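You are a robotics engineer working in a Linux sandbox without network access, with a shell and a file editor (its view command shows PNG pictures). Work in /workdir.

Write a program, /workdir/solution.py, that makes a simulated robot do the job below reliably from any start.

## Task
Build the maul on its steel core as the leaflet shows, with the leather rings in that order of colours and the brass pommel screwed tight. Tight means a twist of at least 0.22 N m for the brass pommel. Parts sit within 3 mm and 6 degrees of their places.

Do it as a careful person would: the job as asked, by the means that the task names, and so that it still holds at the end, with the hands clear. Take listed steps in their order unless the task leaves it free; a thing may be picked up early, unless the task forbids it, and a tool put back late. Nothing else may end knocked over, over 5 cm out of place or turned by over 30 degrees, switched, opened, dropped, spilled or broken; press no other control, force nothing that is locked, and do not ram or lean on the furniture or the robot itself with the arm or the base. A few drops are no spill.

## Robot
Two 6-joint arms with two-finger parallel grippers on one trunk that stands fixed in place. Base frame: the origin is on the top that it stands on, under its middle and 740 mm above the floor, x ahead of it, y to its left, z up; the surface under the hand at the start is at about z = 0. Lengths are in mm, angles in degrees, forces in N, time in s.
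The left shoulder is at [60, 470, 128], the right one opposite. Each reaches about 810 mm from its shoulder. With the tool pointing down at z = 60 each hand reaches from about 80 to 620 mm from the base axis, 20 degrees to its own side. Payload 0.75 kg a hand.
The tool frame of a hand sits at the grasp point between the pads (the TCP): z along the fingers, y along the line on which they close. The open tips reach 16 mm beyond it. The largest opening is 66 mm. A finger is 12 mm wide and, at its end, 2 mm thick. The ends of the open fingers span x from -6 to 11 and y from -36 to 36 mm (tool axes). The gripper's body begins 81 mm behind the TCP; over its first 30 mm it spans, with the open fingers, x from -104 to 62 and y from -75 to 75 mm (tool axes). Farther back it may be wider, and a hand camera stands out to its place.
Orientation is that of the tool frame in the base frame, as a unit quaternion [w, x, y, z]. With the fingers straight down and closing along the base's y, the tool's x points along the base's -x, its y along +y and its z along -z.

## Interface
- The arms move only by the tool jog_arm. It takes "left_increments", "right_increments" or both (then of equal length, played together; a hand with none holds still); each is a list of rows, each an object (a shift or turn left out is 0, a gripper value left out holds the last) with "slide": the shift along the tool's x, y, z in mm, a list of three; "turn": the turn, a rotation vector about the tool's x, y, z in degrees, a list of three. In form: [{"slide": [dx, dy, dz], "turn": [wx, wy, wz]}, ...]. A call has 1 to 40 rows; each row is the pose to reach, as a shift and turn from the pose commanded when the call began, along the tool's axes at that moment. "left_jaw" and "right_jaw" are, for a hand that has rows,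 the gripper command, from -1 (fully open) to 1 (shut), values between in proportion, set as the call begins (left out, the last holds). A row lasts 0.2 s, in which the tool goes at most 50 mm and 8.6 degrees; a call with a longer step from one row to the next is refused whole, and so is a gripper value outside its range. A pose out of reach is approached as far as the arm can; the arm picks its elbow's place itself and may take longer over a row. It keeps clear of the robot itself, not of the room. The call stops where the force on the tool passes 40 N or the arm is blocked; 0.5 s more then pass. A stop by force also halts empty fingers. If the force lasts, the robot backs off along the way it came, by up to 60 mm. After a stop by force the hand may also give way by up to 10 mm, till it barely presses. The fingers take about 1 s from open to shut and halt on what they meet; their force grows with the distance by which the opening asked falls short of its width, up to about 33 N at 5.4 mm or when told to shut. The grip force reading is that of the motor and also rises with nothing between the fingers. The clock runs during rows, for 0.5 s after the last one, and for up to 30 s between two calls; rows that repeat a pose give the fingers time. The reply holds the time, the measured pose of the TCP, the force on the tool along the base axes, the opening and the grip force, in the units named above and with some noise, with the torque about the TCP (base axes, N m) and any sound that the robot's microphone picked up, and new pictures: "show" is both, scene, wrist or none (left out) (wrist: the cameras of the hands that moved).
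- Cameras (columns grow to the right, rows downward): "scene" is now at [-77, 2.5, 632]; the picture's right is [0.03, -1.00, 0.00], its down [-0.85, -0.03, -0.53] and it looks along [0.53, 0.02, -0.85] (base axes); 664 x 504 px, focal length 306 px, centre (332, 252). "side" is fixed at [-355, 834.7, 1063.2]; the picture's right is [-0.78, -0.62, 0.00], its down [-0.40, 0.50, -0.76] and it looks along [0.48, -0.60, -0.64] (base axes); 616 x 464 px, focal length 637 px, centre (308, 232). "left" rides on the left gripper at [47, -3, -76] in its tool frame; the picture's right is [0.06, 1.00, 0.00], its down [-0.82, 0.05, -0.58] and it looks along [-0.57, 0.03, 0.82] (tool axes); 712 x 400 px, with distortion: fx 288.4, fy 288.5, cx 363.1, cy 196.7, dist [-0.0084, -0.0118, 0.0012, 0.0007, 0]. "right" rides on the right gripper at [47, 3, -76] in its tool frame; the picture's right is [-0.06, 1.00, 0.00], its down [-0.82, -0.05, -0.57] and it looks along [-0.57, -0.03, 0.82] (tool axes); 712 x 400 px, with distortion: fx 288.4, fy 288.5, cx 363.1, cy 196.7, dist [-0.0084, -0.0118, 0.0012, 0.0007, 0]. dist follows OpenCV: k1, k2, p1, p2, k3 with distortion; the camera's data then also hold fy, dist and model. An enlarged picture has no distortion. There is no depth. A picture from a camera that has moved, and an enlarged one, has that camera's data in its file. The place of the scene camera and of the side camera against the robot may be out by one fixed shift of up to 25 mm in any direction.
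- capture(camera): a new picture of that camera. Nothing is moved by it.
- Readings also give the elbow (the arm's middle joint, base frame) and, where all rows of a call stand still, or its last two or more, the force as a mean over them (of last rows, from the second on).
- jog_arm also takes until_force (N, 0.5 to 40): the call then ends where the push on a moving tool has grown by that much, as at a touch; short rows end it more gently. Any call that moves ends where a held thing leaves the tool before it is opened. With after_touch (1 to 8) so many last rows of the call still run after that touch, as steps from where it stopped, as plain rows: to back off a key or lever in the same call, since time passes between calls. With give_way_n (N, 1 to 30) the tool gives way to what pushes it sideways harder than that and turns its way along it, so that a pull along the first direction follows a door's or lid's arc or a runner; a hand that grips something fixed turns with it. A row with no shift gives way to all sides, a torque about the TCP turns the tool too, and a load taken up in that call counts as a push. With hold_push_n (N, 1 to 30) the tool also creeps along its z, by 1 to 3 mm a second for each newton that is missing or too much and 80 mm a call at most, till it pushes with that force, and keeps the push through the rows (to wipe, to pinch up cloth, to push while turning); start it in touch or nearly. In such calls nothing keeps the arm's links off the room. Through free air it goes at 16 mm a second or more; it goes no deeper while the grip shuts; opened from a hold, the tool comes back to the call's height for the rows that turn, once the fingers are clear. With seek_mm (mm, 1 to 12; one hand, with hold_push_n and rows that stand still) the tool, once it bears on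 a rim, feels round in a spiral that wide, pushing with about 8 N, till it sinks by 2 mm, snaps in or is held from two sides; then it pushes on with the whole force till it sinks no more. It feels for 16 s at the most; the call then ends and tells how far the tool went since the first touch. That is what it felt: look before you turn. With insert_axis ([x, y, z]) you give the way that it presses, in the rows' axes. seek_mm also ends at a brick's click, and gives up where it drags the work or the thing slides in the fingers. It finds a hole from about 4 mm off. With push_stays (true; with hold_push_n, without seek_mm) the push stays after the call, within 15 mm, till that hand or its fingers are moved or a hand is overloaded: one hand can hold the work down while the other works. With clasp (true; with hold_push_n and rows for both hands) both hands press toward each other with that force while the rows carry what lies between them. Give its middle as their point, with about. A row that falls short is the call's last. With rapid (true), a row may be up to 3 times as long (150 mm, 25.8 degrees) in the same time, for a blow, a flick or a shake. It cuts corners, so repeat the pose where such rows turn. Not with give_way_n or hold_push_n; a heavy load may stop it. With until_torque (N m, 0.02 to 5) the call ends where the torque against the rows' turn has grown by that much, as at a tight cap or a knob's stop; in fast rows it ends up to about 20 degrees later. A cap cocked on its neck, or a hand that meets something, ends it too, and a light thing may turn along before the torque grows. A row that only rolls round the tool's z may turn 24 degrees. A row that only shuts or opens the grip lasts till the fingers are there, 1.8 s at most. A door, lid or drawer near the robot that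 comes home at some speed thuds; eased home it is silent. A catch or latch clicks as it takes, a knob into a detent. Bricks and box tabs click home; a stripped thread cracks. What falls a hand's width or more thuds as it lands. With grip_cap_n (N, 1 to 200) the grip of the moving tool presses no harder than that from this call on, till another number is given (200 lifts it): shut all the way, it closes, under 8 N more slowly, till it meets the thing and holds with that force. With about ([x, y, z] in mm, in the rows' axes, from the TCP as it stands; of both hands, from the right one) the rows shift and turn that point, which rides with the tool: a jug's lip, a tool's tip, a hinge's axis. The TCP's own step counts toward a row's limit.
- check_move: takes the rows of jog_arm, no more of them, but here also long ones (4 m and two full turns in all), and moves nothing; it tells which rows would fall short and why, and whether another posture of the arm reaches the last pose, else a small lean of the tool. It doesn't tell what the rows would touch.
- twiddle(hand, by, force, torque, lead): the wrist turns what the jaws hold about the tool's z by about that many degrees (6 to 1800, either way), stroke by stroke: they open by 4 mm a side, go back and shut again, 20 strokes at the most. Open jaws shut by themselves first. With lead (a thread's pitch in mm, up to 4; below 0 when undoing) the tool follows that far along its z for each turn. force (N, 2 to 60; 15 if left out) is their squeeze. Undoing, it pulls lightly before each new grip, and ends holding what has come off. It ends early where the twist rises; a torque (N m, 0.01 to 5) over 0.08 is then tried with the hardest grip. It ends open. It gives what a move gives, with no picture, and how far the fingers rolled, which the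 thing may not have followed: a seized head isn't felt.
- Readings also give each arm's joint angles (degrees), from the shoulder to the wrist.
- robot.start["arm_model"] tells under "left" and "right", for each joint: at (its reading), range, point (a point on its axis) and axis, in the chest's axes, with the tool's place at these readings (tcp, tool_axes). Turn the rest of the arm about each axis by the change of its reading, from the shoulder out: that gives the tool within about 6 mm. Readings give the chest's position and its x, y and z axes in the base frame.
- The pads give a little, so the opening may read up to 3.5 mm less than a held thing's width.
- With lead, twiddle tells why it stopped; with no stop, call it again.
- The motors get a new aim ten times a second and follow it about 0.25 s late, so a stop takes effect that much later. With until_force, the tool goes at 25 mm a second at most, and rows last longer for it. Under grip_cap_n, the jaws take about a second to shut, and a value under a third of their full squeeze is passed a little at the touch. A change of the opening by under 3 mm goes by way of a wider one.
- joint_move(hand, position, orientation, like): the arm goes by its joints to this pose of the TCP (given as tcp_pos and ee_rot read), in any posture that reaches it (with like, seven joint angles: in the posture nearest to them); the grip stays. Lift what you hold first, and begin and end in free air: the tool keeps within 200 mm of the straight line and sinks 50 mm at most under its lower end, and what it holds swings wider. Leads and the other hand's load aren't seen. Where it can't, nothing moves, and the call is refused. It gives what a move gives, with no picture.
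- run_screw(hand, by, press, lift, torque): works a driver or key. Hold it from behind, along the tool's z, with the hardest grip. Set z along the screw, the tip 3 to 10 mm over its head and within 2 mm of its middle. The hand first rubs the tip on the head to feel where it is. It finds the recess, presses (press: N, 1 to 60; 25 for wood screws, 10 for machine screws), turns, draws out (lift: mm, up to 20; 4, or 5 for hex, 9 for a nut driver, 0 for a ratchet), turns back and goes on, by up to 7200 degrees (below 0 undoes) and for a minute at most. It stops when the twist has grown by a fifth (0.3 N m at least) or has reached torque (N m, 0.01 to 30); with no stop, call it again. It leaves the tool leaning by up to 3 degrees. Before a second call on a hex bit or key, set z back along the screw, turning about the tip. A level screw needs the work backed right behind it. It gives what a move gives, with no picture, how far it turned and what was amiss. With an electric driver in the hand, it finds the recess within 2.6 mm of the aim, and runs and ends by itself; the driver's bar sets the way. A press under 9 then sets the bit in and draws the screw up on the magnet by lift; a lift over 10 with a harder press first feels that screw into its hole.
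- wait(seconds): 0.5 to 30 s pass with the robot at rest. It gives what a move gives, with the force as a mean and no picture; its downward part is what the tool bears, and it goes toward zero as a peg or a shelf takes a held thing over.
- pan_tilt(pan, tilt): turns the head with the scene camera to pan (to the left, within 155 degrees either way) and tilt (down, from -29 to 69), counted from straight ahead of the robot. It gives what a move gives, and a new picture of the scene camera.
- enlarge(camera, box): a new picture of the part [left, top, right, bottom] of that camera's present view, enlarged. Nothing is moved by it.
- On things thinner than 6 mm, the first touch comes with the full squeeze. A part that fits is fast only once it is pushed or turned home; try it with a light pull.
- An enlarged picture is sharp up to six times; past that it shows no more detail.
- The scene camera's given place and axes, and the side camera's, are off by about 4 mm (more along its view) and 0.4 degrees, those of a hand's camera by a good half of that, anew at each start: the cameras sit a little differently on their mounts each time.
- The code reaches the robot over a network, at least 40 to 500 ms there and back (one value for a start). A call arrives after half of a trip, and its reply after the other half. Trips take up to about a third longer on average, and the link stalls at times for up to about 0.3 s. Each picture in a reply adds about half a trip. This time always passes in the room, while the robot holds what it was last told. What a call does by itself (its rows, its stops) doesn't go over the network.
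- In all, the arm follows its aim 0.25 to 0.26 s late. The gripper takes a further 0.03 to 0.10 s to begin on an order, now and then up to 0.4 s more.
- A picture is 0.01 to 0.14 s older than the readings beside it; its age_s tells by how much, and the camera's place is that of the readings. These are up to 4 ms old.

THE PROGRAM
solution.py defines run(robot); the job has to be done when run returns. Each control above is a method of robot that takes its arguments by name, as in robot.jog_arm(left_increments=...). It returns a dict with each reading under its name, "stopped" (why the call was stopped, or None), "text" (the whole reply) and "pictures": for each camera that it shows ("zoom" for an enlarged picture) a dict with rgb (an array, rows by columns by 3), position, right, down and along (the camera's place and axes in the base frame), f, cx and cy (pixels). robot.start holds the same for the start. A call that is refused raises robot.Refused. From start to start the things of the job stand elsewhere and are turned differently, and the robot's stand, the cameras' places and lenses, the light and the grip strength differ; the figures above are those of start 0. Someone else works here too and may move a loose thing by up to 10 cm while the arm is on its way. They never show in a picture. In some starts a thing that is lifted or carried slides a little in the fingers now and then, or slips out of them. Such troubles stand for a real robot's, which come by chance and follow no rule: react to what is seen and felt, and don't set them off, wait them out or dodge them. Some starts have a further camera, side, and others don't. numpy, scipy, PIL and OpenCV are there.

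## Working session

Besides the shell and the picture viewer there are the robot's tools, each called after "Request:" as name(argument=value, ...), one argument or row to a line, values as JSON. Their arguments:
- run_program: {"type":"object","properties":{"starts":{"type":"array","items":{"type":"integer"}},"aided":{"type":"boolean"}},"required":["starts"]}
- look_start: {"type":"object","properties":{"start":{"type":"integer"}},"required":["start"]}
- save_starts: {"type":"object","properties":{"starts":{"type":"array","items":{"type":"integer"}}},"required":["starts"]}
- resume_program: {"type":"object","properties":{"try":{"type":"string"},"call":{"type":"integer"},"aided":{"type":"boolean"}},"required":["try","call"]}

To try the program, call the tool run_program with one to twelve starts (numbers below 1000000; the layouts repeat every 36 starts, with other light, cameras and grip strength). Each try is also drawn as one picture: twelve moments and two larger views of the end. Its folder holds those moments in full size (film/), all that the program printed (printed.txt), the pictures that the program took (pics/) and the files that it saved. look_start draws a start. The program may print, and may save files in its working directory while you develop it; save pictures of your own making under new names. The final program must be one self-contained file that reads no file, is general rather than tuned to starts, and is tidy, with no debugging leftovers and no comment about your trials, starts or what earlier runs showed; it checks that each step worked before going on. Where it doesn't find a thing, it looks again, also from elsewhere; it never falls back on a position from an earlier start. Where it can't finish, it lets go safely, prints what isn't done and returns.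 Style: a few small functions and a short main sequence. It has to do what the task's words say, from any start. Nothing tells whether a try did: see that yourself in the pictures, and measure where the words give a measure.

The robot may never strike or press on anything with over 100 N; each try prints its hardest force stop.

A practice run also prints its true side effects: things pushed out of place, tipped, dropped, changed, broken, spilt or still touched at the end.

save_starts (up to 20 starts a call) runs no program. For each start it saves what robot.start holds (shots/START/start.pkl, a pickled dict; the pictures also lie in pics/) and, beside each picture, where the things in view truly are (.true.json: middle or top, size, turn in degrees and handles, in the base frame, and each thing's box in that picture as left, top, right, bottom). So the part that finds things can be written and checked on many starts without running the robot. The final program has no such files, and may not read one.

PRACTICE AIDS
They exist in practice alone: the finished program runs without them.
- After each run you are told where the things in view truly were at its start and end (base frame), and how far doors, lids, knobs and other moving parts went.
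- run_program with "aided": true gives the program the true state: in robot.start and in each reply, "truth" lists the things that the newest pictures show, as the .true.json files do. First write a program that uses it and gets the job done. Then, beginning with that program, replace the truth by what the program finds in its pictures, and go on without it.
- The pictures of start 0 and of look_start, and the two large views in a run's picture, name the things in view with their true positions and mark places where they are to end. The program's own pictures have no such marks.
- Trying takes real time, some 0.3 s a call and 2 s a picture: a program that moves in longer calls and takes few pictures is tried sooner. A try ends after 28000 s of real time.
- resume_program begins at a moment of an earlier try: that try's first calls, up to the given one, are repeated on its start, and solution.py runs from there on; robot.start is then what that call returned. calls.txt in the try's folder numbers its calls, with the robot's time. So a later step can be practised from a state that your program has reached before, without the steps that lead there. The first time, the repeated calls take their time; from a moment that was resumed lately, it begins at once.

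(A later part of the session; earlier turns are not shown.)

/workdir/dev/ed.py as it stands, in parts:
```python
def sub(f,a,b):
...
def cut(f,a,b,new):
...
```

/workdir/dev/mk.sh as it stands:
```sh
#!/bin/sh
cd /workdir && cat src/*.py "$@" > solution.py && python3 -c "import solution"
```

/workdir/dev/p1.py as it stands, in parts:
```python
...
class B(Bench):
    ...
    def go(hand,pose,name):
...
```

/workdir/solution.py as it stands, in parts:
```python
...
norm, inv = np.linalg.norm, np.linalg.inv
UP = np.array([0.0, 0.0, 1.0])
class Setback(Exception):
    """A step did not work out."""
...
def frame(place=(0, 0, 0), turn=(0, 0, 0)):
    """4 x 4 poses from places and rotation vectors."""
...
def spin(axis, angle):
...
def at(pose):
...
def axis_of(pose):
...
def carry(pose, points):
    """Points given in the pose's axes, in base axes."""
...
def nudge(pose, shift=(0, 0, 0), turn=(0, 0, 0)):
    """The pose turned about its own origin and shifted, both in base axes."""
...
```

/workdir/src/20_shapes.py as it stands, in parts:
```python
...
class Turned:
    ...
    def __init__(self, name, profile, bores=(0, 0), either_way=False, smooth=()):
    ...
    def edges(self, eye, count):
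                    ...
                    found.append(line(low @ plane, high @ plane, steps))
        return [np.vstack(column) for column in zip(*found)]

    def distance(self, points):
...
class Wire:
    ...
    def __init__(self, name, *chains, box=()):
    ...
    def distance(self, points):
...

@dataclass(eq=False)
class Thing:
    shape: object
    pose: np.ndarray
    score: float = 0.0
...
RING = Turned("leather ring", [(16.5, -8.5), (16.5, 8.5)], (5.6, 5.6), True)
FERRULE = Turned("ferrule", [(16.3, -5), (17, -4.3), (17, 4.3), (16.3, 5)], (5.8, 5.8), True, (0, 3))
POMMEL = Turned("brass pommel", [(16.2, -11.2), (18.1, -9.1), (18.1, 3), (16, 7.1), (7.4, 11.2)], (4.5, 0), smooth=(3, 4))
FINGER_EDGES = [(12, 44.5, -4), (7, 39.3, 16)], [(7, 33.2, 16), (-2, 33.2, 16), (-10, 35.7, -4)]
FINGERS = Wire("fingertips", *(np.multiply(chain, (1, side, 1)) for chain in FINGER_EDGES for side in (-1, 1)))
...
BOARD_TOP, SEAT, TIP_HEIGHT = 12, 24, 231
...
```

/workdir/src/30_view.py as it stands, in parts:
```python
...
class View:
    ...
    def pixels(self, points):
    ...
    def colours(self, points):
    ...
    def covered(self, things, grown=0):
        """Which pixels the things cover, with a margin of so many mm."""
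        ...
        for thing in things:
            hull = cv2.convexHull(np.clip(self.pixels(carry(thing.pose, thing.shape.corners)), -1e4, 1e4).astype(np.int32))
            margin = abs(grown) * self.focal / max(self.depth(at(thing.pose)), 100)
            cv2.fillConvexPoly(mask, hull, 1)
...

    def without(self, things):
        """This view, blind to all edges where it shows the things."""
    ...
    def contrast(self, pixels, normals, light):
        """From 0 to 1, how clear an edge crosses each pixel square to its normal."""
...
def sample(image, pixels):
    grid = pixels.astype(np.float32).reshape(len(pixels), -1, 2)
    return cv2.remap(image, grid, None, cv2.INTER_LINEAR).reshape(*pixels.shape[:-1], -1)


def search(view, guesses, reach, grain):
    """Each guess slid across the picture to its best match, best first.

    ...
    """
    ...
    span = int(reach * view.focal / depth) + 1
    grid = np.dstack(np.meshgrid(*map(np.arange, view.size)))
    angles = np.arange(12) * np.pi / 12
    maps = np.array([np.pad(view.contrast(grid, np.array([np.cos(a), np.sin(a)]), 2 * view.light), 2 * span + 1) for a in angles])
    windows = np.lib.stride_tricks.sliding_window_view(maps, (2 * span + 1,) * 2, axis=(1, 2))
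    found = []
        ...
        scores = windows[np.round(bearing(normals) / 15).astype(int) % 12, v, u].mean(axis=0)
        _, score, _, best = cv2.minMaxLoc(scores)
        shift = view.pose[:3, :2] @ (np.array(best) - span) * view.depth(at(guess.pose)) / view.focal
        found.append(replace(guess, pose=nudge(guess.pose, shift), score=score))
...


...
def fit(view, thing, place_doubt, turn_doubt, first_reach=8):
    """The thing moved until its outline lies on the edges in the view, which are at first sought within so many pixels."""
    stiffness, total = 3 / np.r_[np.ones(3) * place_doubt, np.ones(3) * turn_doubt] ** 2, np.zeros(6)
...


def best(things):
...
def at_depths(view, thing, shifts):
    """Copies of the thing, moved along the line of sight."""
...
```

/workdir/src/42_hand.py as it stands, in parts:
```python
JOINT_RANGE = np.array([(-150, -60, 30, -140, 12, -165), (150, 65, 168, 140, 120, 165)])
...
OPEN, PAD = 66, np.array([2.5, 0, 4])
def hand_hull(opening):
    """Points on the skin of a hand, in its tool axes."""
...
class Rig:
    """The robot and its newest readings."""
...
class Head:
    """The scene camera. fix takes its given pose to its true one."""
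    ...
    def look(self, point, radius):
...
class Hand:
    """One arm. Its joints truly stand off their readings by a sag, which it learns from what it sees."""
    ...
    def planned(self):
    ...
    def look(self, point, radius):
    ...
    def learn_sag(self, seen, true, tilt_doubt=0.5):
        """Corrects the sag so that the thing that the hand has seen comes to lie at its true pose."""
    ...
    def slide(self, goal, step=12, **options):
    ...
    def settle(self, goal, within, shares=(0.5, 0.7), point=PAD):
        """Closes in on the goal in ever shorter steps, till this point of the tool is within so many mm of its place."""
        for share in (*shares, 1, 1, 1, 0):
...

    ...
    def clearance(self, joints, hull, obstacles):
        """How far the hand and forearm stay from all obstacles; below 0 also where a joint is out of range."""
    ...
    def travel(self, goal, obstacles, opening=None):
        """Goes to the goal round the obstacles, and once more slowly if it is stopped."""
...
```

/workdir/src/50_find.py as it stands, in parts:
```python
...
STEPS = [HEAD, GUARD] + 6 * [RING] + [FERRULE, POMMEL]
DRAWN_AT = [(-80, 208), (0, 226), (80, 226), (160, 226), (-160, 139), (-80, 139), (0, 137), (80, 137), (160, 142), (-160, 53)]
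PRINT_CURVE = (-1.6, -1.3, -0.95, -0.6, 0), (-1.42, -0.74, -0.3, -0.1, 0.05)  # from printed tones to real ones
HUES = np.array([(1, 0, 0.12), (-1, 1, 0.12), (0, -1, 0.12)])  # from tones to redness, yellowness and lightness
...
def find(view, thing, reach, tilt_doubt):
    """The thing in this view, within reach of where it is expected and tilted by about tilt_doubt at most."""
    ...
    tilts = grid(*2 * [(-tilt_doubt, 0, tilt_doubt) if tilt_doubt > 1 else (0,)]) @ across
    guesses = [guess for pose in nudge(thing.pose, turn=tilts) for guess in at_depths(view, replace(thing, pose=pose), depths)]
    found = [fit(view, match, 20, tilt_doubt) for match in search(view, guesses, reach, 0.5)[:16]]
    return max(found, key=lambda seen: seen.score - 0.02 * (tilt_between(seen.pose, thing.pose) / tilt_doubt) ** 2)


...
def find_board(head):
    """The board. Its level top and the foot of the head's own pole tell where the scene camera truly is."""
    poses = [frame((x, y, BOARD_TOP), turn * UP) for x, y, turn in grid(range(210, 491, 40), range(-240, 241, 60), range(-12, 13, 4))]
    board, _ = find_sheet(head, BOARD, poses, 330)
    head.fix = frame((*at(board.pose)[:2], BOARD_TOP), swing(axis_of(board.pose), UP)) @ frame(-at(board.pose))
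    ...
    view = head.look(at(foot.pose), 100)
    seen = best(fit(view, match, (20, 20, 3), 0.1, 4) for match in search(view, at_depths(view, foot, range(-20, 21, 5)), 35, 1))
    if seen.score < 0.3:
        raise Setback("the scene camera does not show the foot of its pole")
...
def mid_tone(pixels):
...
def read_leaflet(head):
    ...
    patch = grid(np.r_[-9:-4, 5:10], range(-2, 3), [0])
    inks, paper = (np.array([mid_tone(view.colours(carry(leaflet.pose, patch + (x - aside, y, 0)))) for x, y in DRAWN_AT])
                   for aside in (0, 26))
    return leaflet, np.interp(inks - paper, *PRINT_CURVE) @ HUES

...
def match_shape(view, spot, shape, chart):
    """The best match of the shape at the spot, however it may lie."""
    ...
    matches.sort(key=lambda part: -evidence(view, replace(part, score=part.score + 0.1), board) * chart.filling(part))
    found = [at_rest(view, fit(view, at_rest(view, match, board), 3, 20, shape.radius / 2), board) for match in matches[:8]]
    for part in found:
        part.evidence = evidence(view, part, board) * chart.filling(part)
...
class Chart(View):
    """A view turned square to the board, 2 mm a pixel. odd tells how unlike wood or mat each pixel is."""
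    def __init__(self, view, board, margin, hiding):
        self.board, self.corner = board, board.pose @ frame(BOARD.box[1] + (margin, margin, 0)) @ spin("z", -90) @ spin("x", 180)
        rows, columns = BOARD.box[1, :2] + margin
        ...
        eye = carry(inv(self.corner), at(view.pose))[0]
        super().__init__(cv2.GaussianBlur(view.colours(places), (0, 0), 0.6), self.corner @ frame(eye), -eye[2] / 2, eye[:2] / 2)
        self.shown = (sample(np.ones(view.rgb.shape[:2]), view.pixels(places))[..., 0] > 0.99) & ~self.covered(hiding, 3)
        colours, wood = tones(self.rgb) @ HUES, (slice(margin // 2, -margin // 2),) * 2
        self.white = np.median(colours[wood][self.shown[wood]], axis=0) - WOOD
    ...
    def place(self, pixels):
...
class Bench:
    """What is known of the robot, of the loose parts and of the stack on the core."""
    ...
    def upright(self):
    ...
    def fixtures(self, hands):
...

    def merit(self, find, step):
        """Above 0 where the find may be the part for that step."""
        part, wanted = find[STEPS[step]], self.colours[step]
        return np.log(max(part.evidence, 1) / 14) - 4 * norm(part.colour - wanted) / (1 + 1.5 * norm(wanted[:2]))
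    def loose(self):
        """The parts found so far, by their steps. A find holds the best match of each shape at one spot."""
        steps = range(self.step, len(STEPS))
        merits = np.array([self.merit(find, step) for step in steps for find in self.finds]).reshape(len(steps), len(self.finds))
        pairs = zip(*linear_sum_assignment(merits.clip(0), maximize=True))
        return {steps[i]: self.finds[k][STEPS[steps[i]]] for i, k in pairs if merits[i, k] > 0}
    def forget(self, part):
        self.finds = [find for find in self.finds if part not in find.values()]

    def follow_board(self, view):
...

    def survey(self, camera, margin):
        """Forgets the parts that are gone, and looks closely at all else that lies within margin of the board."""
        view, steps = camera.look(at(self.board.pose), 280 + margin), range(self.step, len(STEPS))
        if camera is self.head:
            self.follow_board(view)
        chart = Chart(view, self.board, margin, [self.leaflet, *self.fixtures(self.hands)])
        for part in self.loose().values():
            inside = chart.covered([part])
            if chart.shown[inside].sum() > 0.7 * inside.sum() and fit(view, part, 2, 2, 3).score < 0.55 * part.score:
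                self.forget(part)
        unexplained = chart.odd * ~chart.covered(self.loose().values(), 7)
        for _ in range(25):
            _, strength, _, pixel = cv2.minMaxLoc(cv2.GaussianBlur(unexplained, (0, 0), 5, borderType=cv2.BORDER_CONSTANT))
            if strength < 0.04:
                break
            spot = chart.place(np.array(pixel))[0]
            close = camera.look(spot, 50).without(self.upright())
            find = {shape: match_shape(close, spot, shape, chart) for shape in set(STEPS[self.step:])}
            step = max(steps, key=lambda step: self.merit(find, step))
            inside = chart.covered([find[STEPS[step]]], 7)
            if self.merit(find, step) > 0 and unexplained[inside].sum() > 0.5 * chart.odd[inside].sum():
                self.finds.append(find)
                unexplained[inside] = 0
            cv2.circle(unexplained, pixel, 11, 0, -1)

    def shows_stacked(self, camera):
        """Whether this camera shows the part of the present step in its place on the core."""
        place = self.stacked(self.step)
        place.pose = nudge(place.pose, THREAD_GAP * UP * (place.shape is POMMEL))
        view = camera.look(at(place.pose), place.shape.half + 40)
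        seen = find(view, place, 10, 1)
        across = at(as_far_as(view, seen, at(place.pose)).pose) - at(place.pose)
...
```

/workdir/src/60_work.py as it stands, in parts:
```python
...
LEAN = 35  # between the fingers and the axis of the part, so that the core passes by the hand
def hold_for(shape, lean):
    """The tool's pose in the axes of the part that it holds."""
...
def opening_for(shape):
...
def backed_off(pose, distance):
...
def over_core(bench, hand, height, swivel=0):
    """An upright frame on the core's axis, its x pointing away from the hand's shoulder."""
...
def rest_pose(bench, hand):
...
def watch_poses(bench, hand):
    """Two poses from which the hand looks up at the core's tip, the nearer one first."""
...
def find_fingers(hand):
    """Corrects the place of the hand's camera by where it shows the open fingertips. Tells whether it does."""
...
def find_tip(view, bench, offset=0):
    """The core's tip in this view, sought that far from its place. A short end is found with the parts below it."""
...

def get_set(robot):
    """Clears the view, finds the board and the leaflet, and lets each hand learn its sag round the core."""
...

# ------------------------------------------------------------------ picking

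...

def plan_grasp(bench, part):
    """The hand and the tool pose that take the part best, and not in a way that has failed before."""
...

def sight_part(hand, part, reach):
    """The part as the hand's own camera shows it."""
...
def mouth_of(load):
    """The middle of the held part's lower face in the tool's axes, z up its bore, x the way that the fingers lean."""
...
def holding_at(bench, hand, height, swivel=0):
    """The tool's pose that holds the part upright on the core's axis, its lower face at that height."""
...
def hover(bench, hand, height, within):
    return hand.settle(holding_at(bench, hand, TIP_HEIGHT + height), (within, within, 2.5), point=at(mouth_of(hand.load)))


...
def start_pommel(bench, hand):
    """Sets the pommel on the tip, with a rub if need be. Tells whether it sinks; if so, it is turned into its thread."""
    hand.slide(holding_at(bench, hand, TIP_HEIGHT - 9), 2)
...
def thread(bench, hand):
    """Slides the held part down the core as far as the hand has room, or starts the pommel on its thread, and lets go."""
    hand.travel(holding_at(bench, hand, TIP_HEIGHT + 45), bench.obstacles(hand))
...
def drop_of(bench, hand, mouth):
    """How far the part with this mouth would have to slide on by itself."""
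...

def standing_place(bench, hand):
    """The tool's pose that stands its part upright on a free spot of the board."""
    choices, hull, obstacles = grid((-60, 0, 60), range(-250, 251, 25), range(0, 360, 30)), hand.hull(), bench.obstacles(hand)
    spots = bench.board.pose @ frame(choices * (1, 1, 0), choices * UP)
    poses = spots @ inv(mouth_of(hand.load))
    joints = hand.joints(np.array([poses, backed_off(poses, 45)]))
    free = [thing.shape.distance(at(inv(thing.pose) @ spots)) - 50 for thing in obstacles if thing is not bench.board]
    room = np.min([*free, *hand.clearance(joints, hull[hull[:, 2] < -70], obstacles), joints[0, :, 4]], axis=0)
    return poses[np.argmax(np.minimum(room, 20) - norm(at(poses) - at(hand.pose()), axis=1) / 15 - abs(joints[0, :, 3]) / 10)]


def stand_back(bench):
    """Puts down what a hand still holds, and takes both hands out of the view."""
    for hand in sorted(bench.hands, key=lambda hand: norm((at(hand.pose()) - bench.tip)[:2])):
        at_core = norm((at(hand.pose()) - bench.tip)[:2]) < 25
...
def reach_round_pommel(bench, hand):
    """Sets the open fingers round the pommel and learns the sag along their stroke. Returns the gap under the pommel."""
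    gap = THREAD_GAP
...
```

```bash
cd /workdir && cp -r src tmp/src_bak1 && python3 dev/p1.py 7 15 > tmp/p_before.txt && python3 - <<'E'
exec(open('dev/ed.py').read())
f='src/20_shapes.py'
sub(f,'''(7.4, 11.2)], (4.5, 0), smooth=(3, 4))''','''(7.4, 11.2)],
                (4.5, 0), smooth=(3, 4))''')
sub(f,'''@dataclass(eq=False)
class Thing:
''','''@dataclass(eq=False)
class Thing:
    """A shape at a pose, with what a picture has told of it."""
''')
f='src/30_view.py'
sub(f,'''            hull = cv2.convexHull(np.clip(self.pixels(carry(thing.pose, thing.shape.corners)), -1e4, 1e4).astype(np.int32))
''','''            corners = self.pixels(carry(thing.pose, thing.shape.corners))
            hull = cv2.convexHull(np.clip(corners, -1e4, 1e4).astype(np.int32))
''')
sub(f,'''    grid = pixels.astype(np.float32).reshape(len(pixels), -1, 2)
    return cv2.remap(image, grid,''','''    places = pixels.astype(np.float32).reshape(len(pixels), -1, 2)
    return cv2.remap(image, places,''')
sub(f,'''    grid = np.dstack(np.meshgrid(*map(np.arange, view.size)))
    angles = np.arange(12) * np.pi / 12
    maps = np.array([np.pad(view.contrast(grid, np.array([np.cos(a), np.sin(a)]), 2 * view.light), 2 * span + 1) for a in angles])
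''','''    everywhere = np.dstack(np.meshgrid(*map(np.arange, view.size)))
    ways = spin("z", np.arange(0, 180, 15))[:, :2, 0]
    maps = np.array([np.pad(view.contrast(everywhere, way, 2 * view.light), 2 * span + 1) for way in ways])
''')
sub(f,'''        _, score, _, best = cv2.minMaxLoc(scores)
        shift = view.pose[:3, :2] @ (np.array(best) - span)''','''        _, score, _, peak = cv2.minMaxLoc(scores)
        shift = view.pose[:3, :2] @ (np.array(peak) - span)''')
sub(f,"lies on the edges in the view, which are at first sought within so many pixels.","lies on the view's edges, which are first sought within so many pixels.")
f='src/42_hand.py'
sub(f,"till this point of the tool is within so many mm of its place.","till this point of the tool is within so many mm of it.")
f='src/50_find.py'
sub(f,"(160, 226), (-160, 139), (-80, 139), (0, 137), (80, 137), (160, 142), (-160, 53)]","""(160, 226), (-160, 139),  # where on the leaflet each step's part is drawn
            (-80, 139), (0, 137), (80, 137), (160, 142), (-160, 53)]""")
sub(f,'''    guesses = [guess for pose in nudge(thing.pose, turn=tilts) for guess in''','''    guesses = [guess for pose in nudge(thing.pose, turn=tilts)
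               for guess in''')
sub(f,'''turn * UP) for x, y, turn in grid(range(210''','''turn * UP)
             for x, y, turn in grid(range(210''')
sub(f,'''    seen = best(fit(view, match, (20, 20, 3), 0.1, 4) for match in search(view, at_depths(view, foot, range(-20, 21, 5)), 35, 1))
''','''    matches = search(view, at_depths(view, foot, range(-20, 21, 5)), 35, 1)
    seen = best(fit(view, match, (20, 20, 3), 0.1, 4) for match in matches)
''')
sub(f,'''    inks, paper = (np.array([mid_tone(view.colours(carry(leaflet.pose, patch + (x - aside, y, 0)))) for x, y in DRAWN_AT])
                   for aside in (0, 26))
    return leaflet, np.interp(inks - paper, *PRINT_CURVE) @ HUES''','''    inks, paper = ([mid_tone(view.colours(carry(leaflet.pose, patch + (x - aside, y, 0)))) for x, y in DRAWN_AT]
                   for aside in (0, 26))
    return leaflet, np.interp(np.subtract(inks, paper), *PRINT_CURVE) @ HUES''')
sub(f,'''shape.radius / 2), board) for match in matches[:8]]''','''shape.radius / 2), board)
             for match in matches[:8]]''')
sub(f,'''        self.board, self.corner = board, board.pose @ frame''','''        self.board = board
        self.corner = board.pose @ frame''')
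sub(f,'''        super().__init__(cv2.GaussianBlur(view.colours(places), (0, 0), 0.6), self.corner @ frame(eye), -eye[2] / 2, eye[:2] / 2)
        self.shown = (sample(np.ones(view.rgb.shape[:2]), view.pixels(places))[..., 0] > 0.99) & ~self.covered(hiding, 3)
''','''        rgb = cv2.GaussianBlur(view.colours(places), (0, 0), 0.6)
        super().__init__(rgb, self.corner @ frame(eye), -eye[2] / 2, eye[:2] / 2)
        in_view = sample(np.ones(view.rgb.shape[:2]), view.pixels(places))[..., 0] > 0.99
        self.shown = in_view & ~self.covered(hiding, 3)
''')
sub(f,'''    def merit(self, find, step):
        """Above 0 where the find may be the part for that step."""
        part, wanted = find[STEPS[step]]''','''    def merit(self, matches, step):
        """Above 0 where the find with these matches may be the part for that step."""
        part, wanted = matches[STEPS[step]]''')
sub(f,'''        merits = np.array([self.merit(find, step) for step in steps for find in self.finds]).reshape(len(steps), len(self.finds))
''','''        merits = [self.merit(matches, step) for step in steps for matches in self.finds]
        merits = np.reshape(merits, (len(steps), len(self.finds)))
''')
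sub(f,"[find for find in self.finds if part not in find.values()]","[matches for matches in self.finds if part not in matches.values()]")
cut(f,'    def survey','    def shows_stacked','''    def survey(self, camera, margin):
        """Forgets the parts that are gone, and looks closely at all else that lies within margin of the board."""
        view = camera.look(at(self.board.pose), 280 + margin)
        if camera is self.head:
            self.follow_board(view)
        chart = Chart(view, self.board, margin, [self.leaflet, *self.fixtures(self.hands)])
        for part in self.loose().values():
            inside = chart.covered([part])
            if chart.shown[inside].sum() > 0.7 * inside.sum() and fit(view, part, 2, 2, 3).score < 0.55 * part.score:
                self.forget(part)
        unexplained = chart.odd * ~chart.covered(self.loose().values(), 7)
        for _ in range(25):
            blots = cv2.GaussianBlur(unexplained, (0, 0), 5, borderType=cv2.BORDER_CONSTANT)
            _, strength, _, pixel = cv2.minMaxLoc(blots)
            if strength < 0.04:
                break
            self.inspect(camera, chart, pixel, unexplained)

    def inspect(self, camera, chart, pixel, unexplained):
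        """Looks closely at this pixel of the chart, notes a part there, and strikes it from what is unexplained."""
        spot = chart.place(np.array(pixel))[0]
        view = camera.look(spot, 50).without(self.upright())
        matches = {shape: match_shape(view, spot, shape, chart) for shape in set(STEPS[self.step:])}
        step = max(range(self.step, len(STEPS)), key=lambda step: self.merit(matches, step))
        inside = chart.covered([matches[STEPS[step]]], 7)
        if self.merit(matches, step) > 0 and unexplained[inside].sum() > 0.5 * chart.odd[inside].sum():
            self.finds.append(matches)
            unexplained[inside] = 0
        cv2.circle(unexplained, pixel, 11, 0, -1)

''')
f='src/60_work.py'
cut(f,'def get_set','# ------------------------------------------------------------------ picking','''def clear_view(hand):
    """Takes the hand out of the scene camera's view, and checks its own camera on the way."""
    lens_known = find_fingers(hand)
    hand.slide(nudge(hand.planned(), 25 * UP))
    hand.travel(frame((260, 540 * hand.sign, 290)) @ spin("y", 180), [], OPEN)
    if not lens_known:
        find_fingers(hand)


def learn_core(bench, hand):
    """Lets the hand learn its sag by looking at the core's tip from the poses in which it will work."""
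    above = over_core(bench, hand, TIP_HEIGHT + 32) @ frame((-15, 0, 0)) @ hold_for(RING, LEAN + 3)
    for pose in (*watch_poses(bench, hand), above, rest_pose(bench, hand)):
        hand.travel(pose, bench.obstacles(hand))
        view = hand.look(bench.tip - 8 * UP, 62)
        tip = best(find_tip(view, bench, offset) for offset in grid((-30, 0, 30), (-30, 0)) @ (view.pose[:3, 0], UP))
        if tip.score > 0.5:
            hand.learn_sag(tip, frame(bench.tip))


def get_set(robot):
    """Reads the leaflet, finds the board and the parts, and gets to know the hands."""
    rig = Rig(robot)
    hands = [Hand(rig, "left"), Hand(rig, "right")]
    for hand in hands:
        clear_view(hand)
    bench = Bench(Head(rig), hands)
    bench.survey(bench.head, 96)
    for hand in hands:
        learn_core(bench, hand)
    return bench


''')
cut(f,'def plan_grasp','def sight_part','''def strain_of(joints):
    """How awkward the posture is: the wrist rolled far or nearly straight, the elbow nearly straight."""
    elbow, roll, bend, twist = joints.T[2:]
    return abs(roll) / 25 + abs(twist) / 60 + np.maximum(25 - bend, 0) / 3 + np.maximum(70 - elbow, 0) / 4


def best_grasp(bench, hand, part, lean):
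    """The merit, the tool pose and the clearance of this hand's best grasp with that lean, or None."""
    hold, hull, half = hold_for(part.shape, lean), hand_hull(opening_for(part.shape)), part.shape.half
    goals = part.pose @ spin("z", np.arange(0, 360, 10)) @ hold
    goals = goals[axis_of(goals)[:, 2] < -0.4]
    elbow = hand.joints(over_core(bench, hand, TIP_HEIGHT + 45 + half) @ hold)[2]
    if not len(goals) or elbow < JOINT_RANGE[0, 2] + 6:
        return None
    joints = hand.joints(np.array([backed_off(goals, distance) for distance in (0, 15, 45)]))
    gaps = hand.clearance(joints, hull, bench.obstacles(hand)).min(axis=0)
    room = hand.clearance(joints, hull[hull[:, 2] < -20], bench.obstacles(hand)).min(axis=0)
    merit = np.minimum(room, 12) / 3 + 10 * np.minimum(gaps - 1, 0)
    merit -= strain_of(joints[0]) + max(52 - elbow, 0) / 4 + abs(lean - LEAN) / 5
    merit -= np.clip(drop_of(bench, hand, inv(hold) @ frame(-half * UP)) - 25, 0, 40) / 5
    merit -= sum(5 * (norm(at((goals - earlier) @ frame(-60 * UP)), axis=1) < 25) for earlier in bench.grasps)
    return merit.max(), goals[merit.argmax()], gaps[merit.argmax()]


def plan_grasp(bench, part):
    """The hand and the tool pose that take the part best, and not in a way that has failed before."""
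    ways_up = [part, replace(part, pose=part.pose @ spin("x", 180))][:1 + part.shape.either_way]
    options = []
    for lean, hand, way_up in itertools.product((LEAN, 45, 25, 50, 55, 15, 65, 75), bench.hands, ways_up):
        if any(option[0] > 4 - abs(lean - LEAN) / 5 for option in options):
            break
        if grasp := best_grasp(bench, hand, way_up, lean):
            options.append((*grasp, hand))
    _, goal, gap, hand = max(options, key=lambda option: option[0], default=(0, None, -99, None))
    if gap < -5:
        raise Setback(f"no hand can take the {part.shape.name} where it lies")
    return hand, goal


''')
sub(f,'''    return hand.settle(holding_at(bench, hand, TIP_HEIGHT + height), (within, within, 2.5), point=at(mouth_of(hand.load)))
''','''    """Holds the part that high over the core's tip."""
    hand.settle(holding_at(bench, hand, TIP_HEIGHT + height), (within, within, 2.5), point=at(mouth_of(hand.load)))
''')
sub(f,"Sets the pommel on the tip, with a rub if need be. Tells whether it sinks; if so, it is turned into its thread.","Sets the pommel on the tip, with a rub if need be, and starts its thread. Tells whether it has sunk on.")
sub(f,"Slides the held part down the core as far as the hand has room, or starts the pommel on its thread, and lets go.","Gets the held part onto the core, leads it down as far as it slides and the hand has room, and lets go.")
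cut(f,'def standing_place','def stand_back','''def standing_place(bench, hand):
    """The tool's pose that stands its part upright on a free spot of the board."""
    hull, obstacles = hand.hull(), bench.obstacles(hand)
    choices = grid((-60, 0, 60), range(-250, 251, 25), range(0, 360, 30))
    spots = bench.board.pose @ frame(choices * (1, 1, 0), choices * UP)
    poses = spots @ inv(mouth_of(hand.load))
    joints = hand.joints(np.array([poses, backed_off(poses, 45)]))
    free = [thing.shape.distance(at(inv(thing.pose) @ spots)) - 50 for thing in obstacles if thing is not bench.board]
    room = np.min([*free, *hand.clearance(joints, hull[hull[:, 2] < -70], obstacles), joints[0, :, 4]], axis=0)
    effort = norm(at(poses) - at(hand.pose()), axis=1) / 15 + abs(joints[0, :, 3]) / 10
    return poses[np.argmax(np.minimum(room, 20) - effort)]


''')
sub(f,"Sets the open fingers round the pommel and learns the sag along their stroke. Returns the gap under the pommel.","Sets the open fingers round the pommel and learns the sag along their stroke. Returns the gap under it.")
E
dev/mk.sh; awk 'length>120 {print FILENAME": "FNR": "$0}' src/*.py; python3 dev/p1.py 7 15 > tmp/p_after.txt; diff tmp/p_before.txt tmp/p_after.txt; python3 -m pyflakes solution.py 2>&1 | head; head -20 dev/sv.py
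```

```text
13c13
<    screw left [31. 31. 31. 31. 31. 31. 31.] t 351 11
---
>    screw left [31. 31. 31. 31. 31. 31. 31.] t 351 13
26c26
<    screw left [31. 31. 31. 31. 31. 31. 31.] t 358 10
---
>    screw left [31. 31. 31. 31. 31. 31. 31.] t 358 8
python3.13: No module named pyflakes
"survey data"
exec(open('/workdir/dev/dv.py').read())
import time
SHP={'maul head':HEAD,'brass guard':GUARD,'leather grip ring':RING,'ferrule':FERRULE,'brass pommel':POMMEL}
DATA={}
for d in sorted(glob.glob('/workdir/runs/02[67]_start*')):
    V,T=pickle.load(open(d+'/views.pkl','rb')); DATA[int(d.split('start')[1])]=(V,T)
def tr(T,n): return [t for t in T if t['name']==n]
class FHead:
    def __init__(s,n): s.V,s.T=DATA[n]; s.fix=np.eye(4); s.given=s.V['full'][1]; s.n=0
    def turn(s,p): pass
    def look(s,point,radius):
        s.n+=1; o=[]
        for k,(r,p,f,ce) in s.V.items():
            l=carry(inv(s.fix@p),point)[0]; u=ce+f*l[:2]/l[2]; m=np.minimum(u,np.array(r.shape[1::-1])-u)*l[2]/f
            o.append((min(1,m.min()/(.75*radius)),f+m.min()*.01,str(k),k))
        r,p,f,ce=s.V[max(o)[3]]; s.k=max(o)[3]; return View(r,s.fix@p,f,ce)
```

```bash
cd /workdir && cat > dev/chk.py <<'E'
import ast,builtins,re
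src=open('/workdir/solution.py').read(); t=ast.parse(src)
import symtable
top=symtable.symtable(src,'s','exec'); G={s.get_name() for s in top.get_symbols() if s.is_assigned() or s.is_imported() or s.is_namespace()}
def walk(tb):
    for s in tb.get_symbols():
        n=s.get_name()
        if tb is not top and s.is_global() and n not in G and not hasattr(builtins,n): print('undefined',tb.get_name(),n)
        if tb.get_type()=='function' and s.is_local() and n in G: print('shadow',tb.get_name(),n)
    for c in tb.get_children(): walk(c)
walk(top)
for n in sorted(G|{f.name for f in ast.walk(t) if isinstance(f,ast.FunctionDef)}):
    if len(re.findall(r'\b'+n+r'\b',src))<2: print('unused',n)
E
python3 dev/chk.py; dev/mk.sh dev/logw.py
```

```text
shadow frame turn
shadow nudge turn
shadow edges column
shadow edges column
shadow edges column
shadow find_board turn
shadow read_leaflet turn
undefined top self
```

```bash
cd /workdir && sed -i 's/np.vstack(column) for column in/np.vstack(pieces) for pieces in/' src/20_shapes.py && dev/mk.sh dev/logw.py
```

```text
(no output)
```

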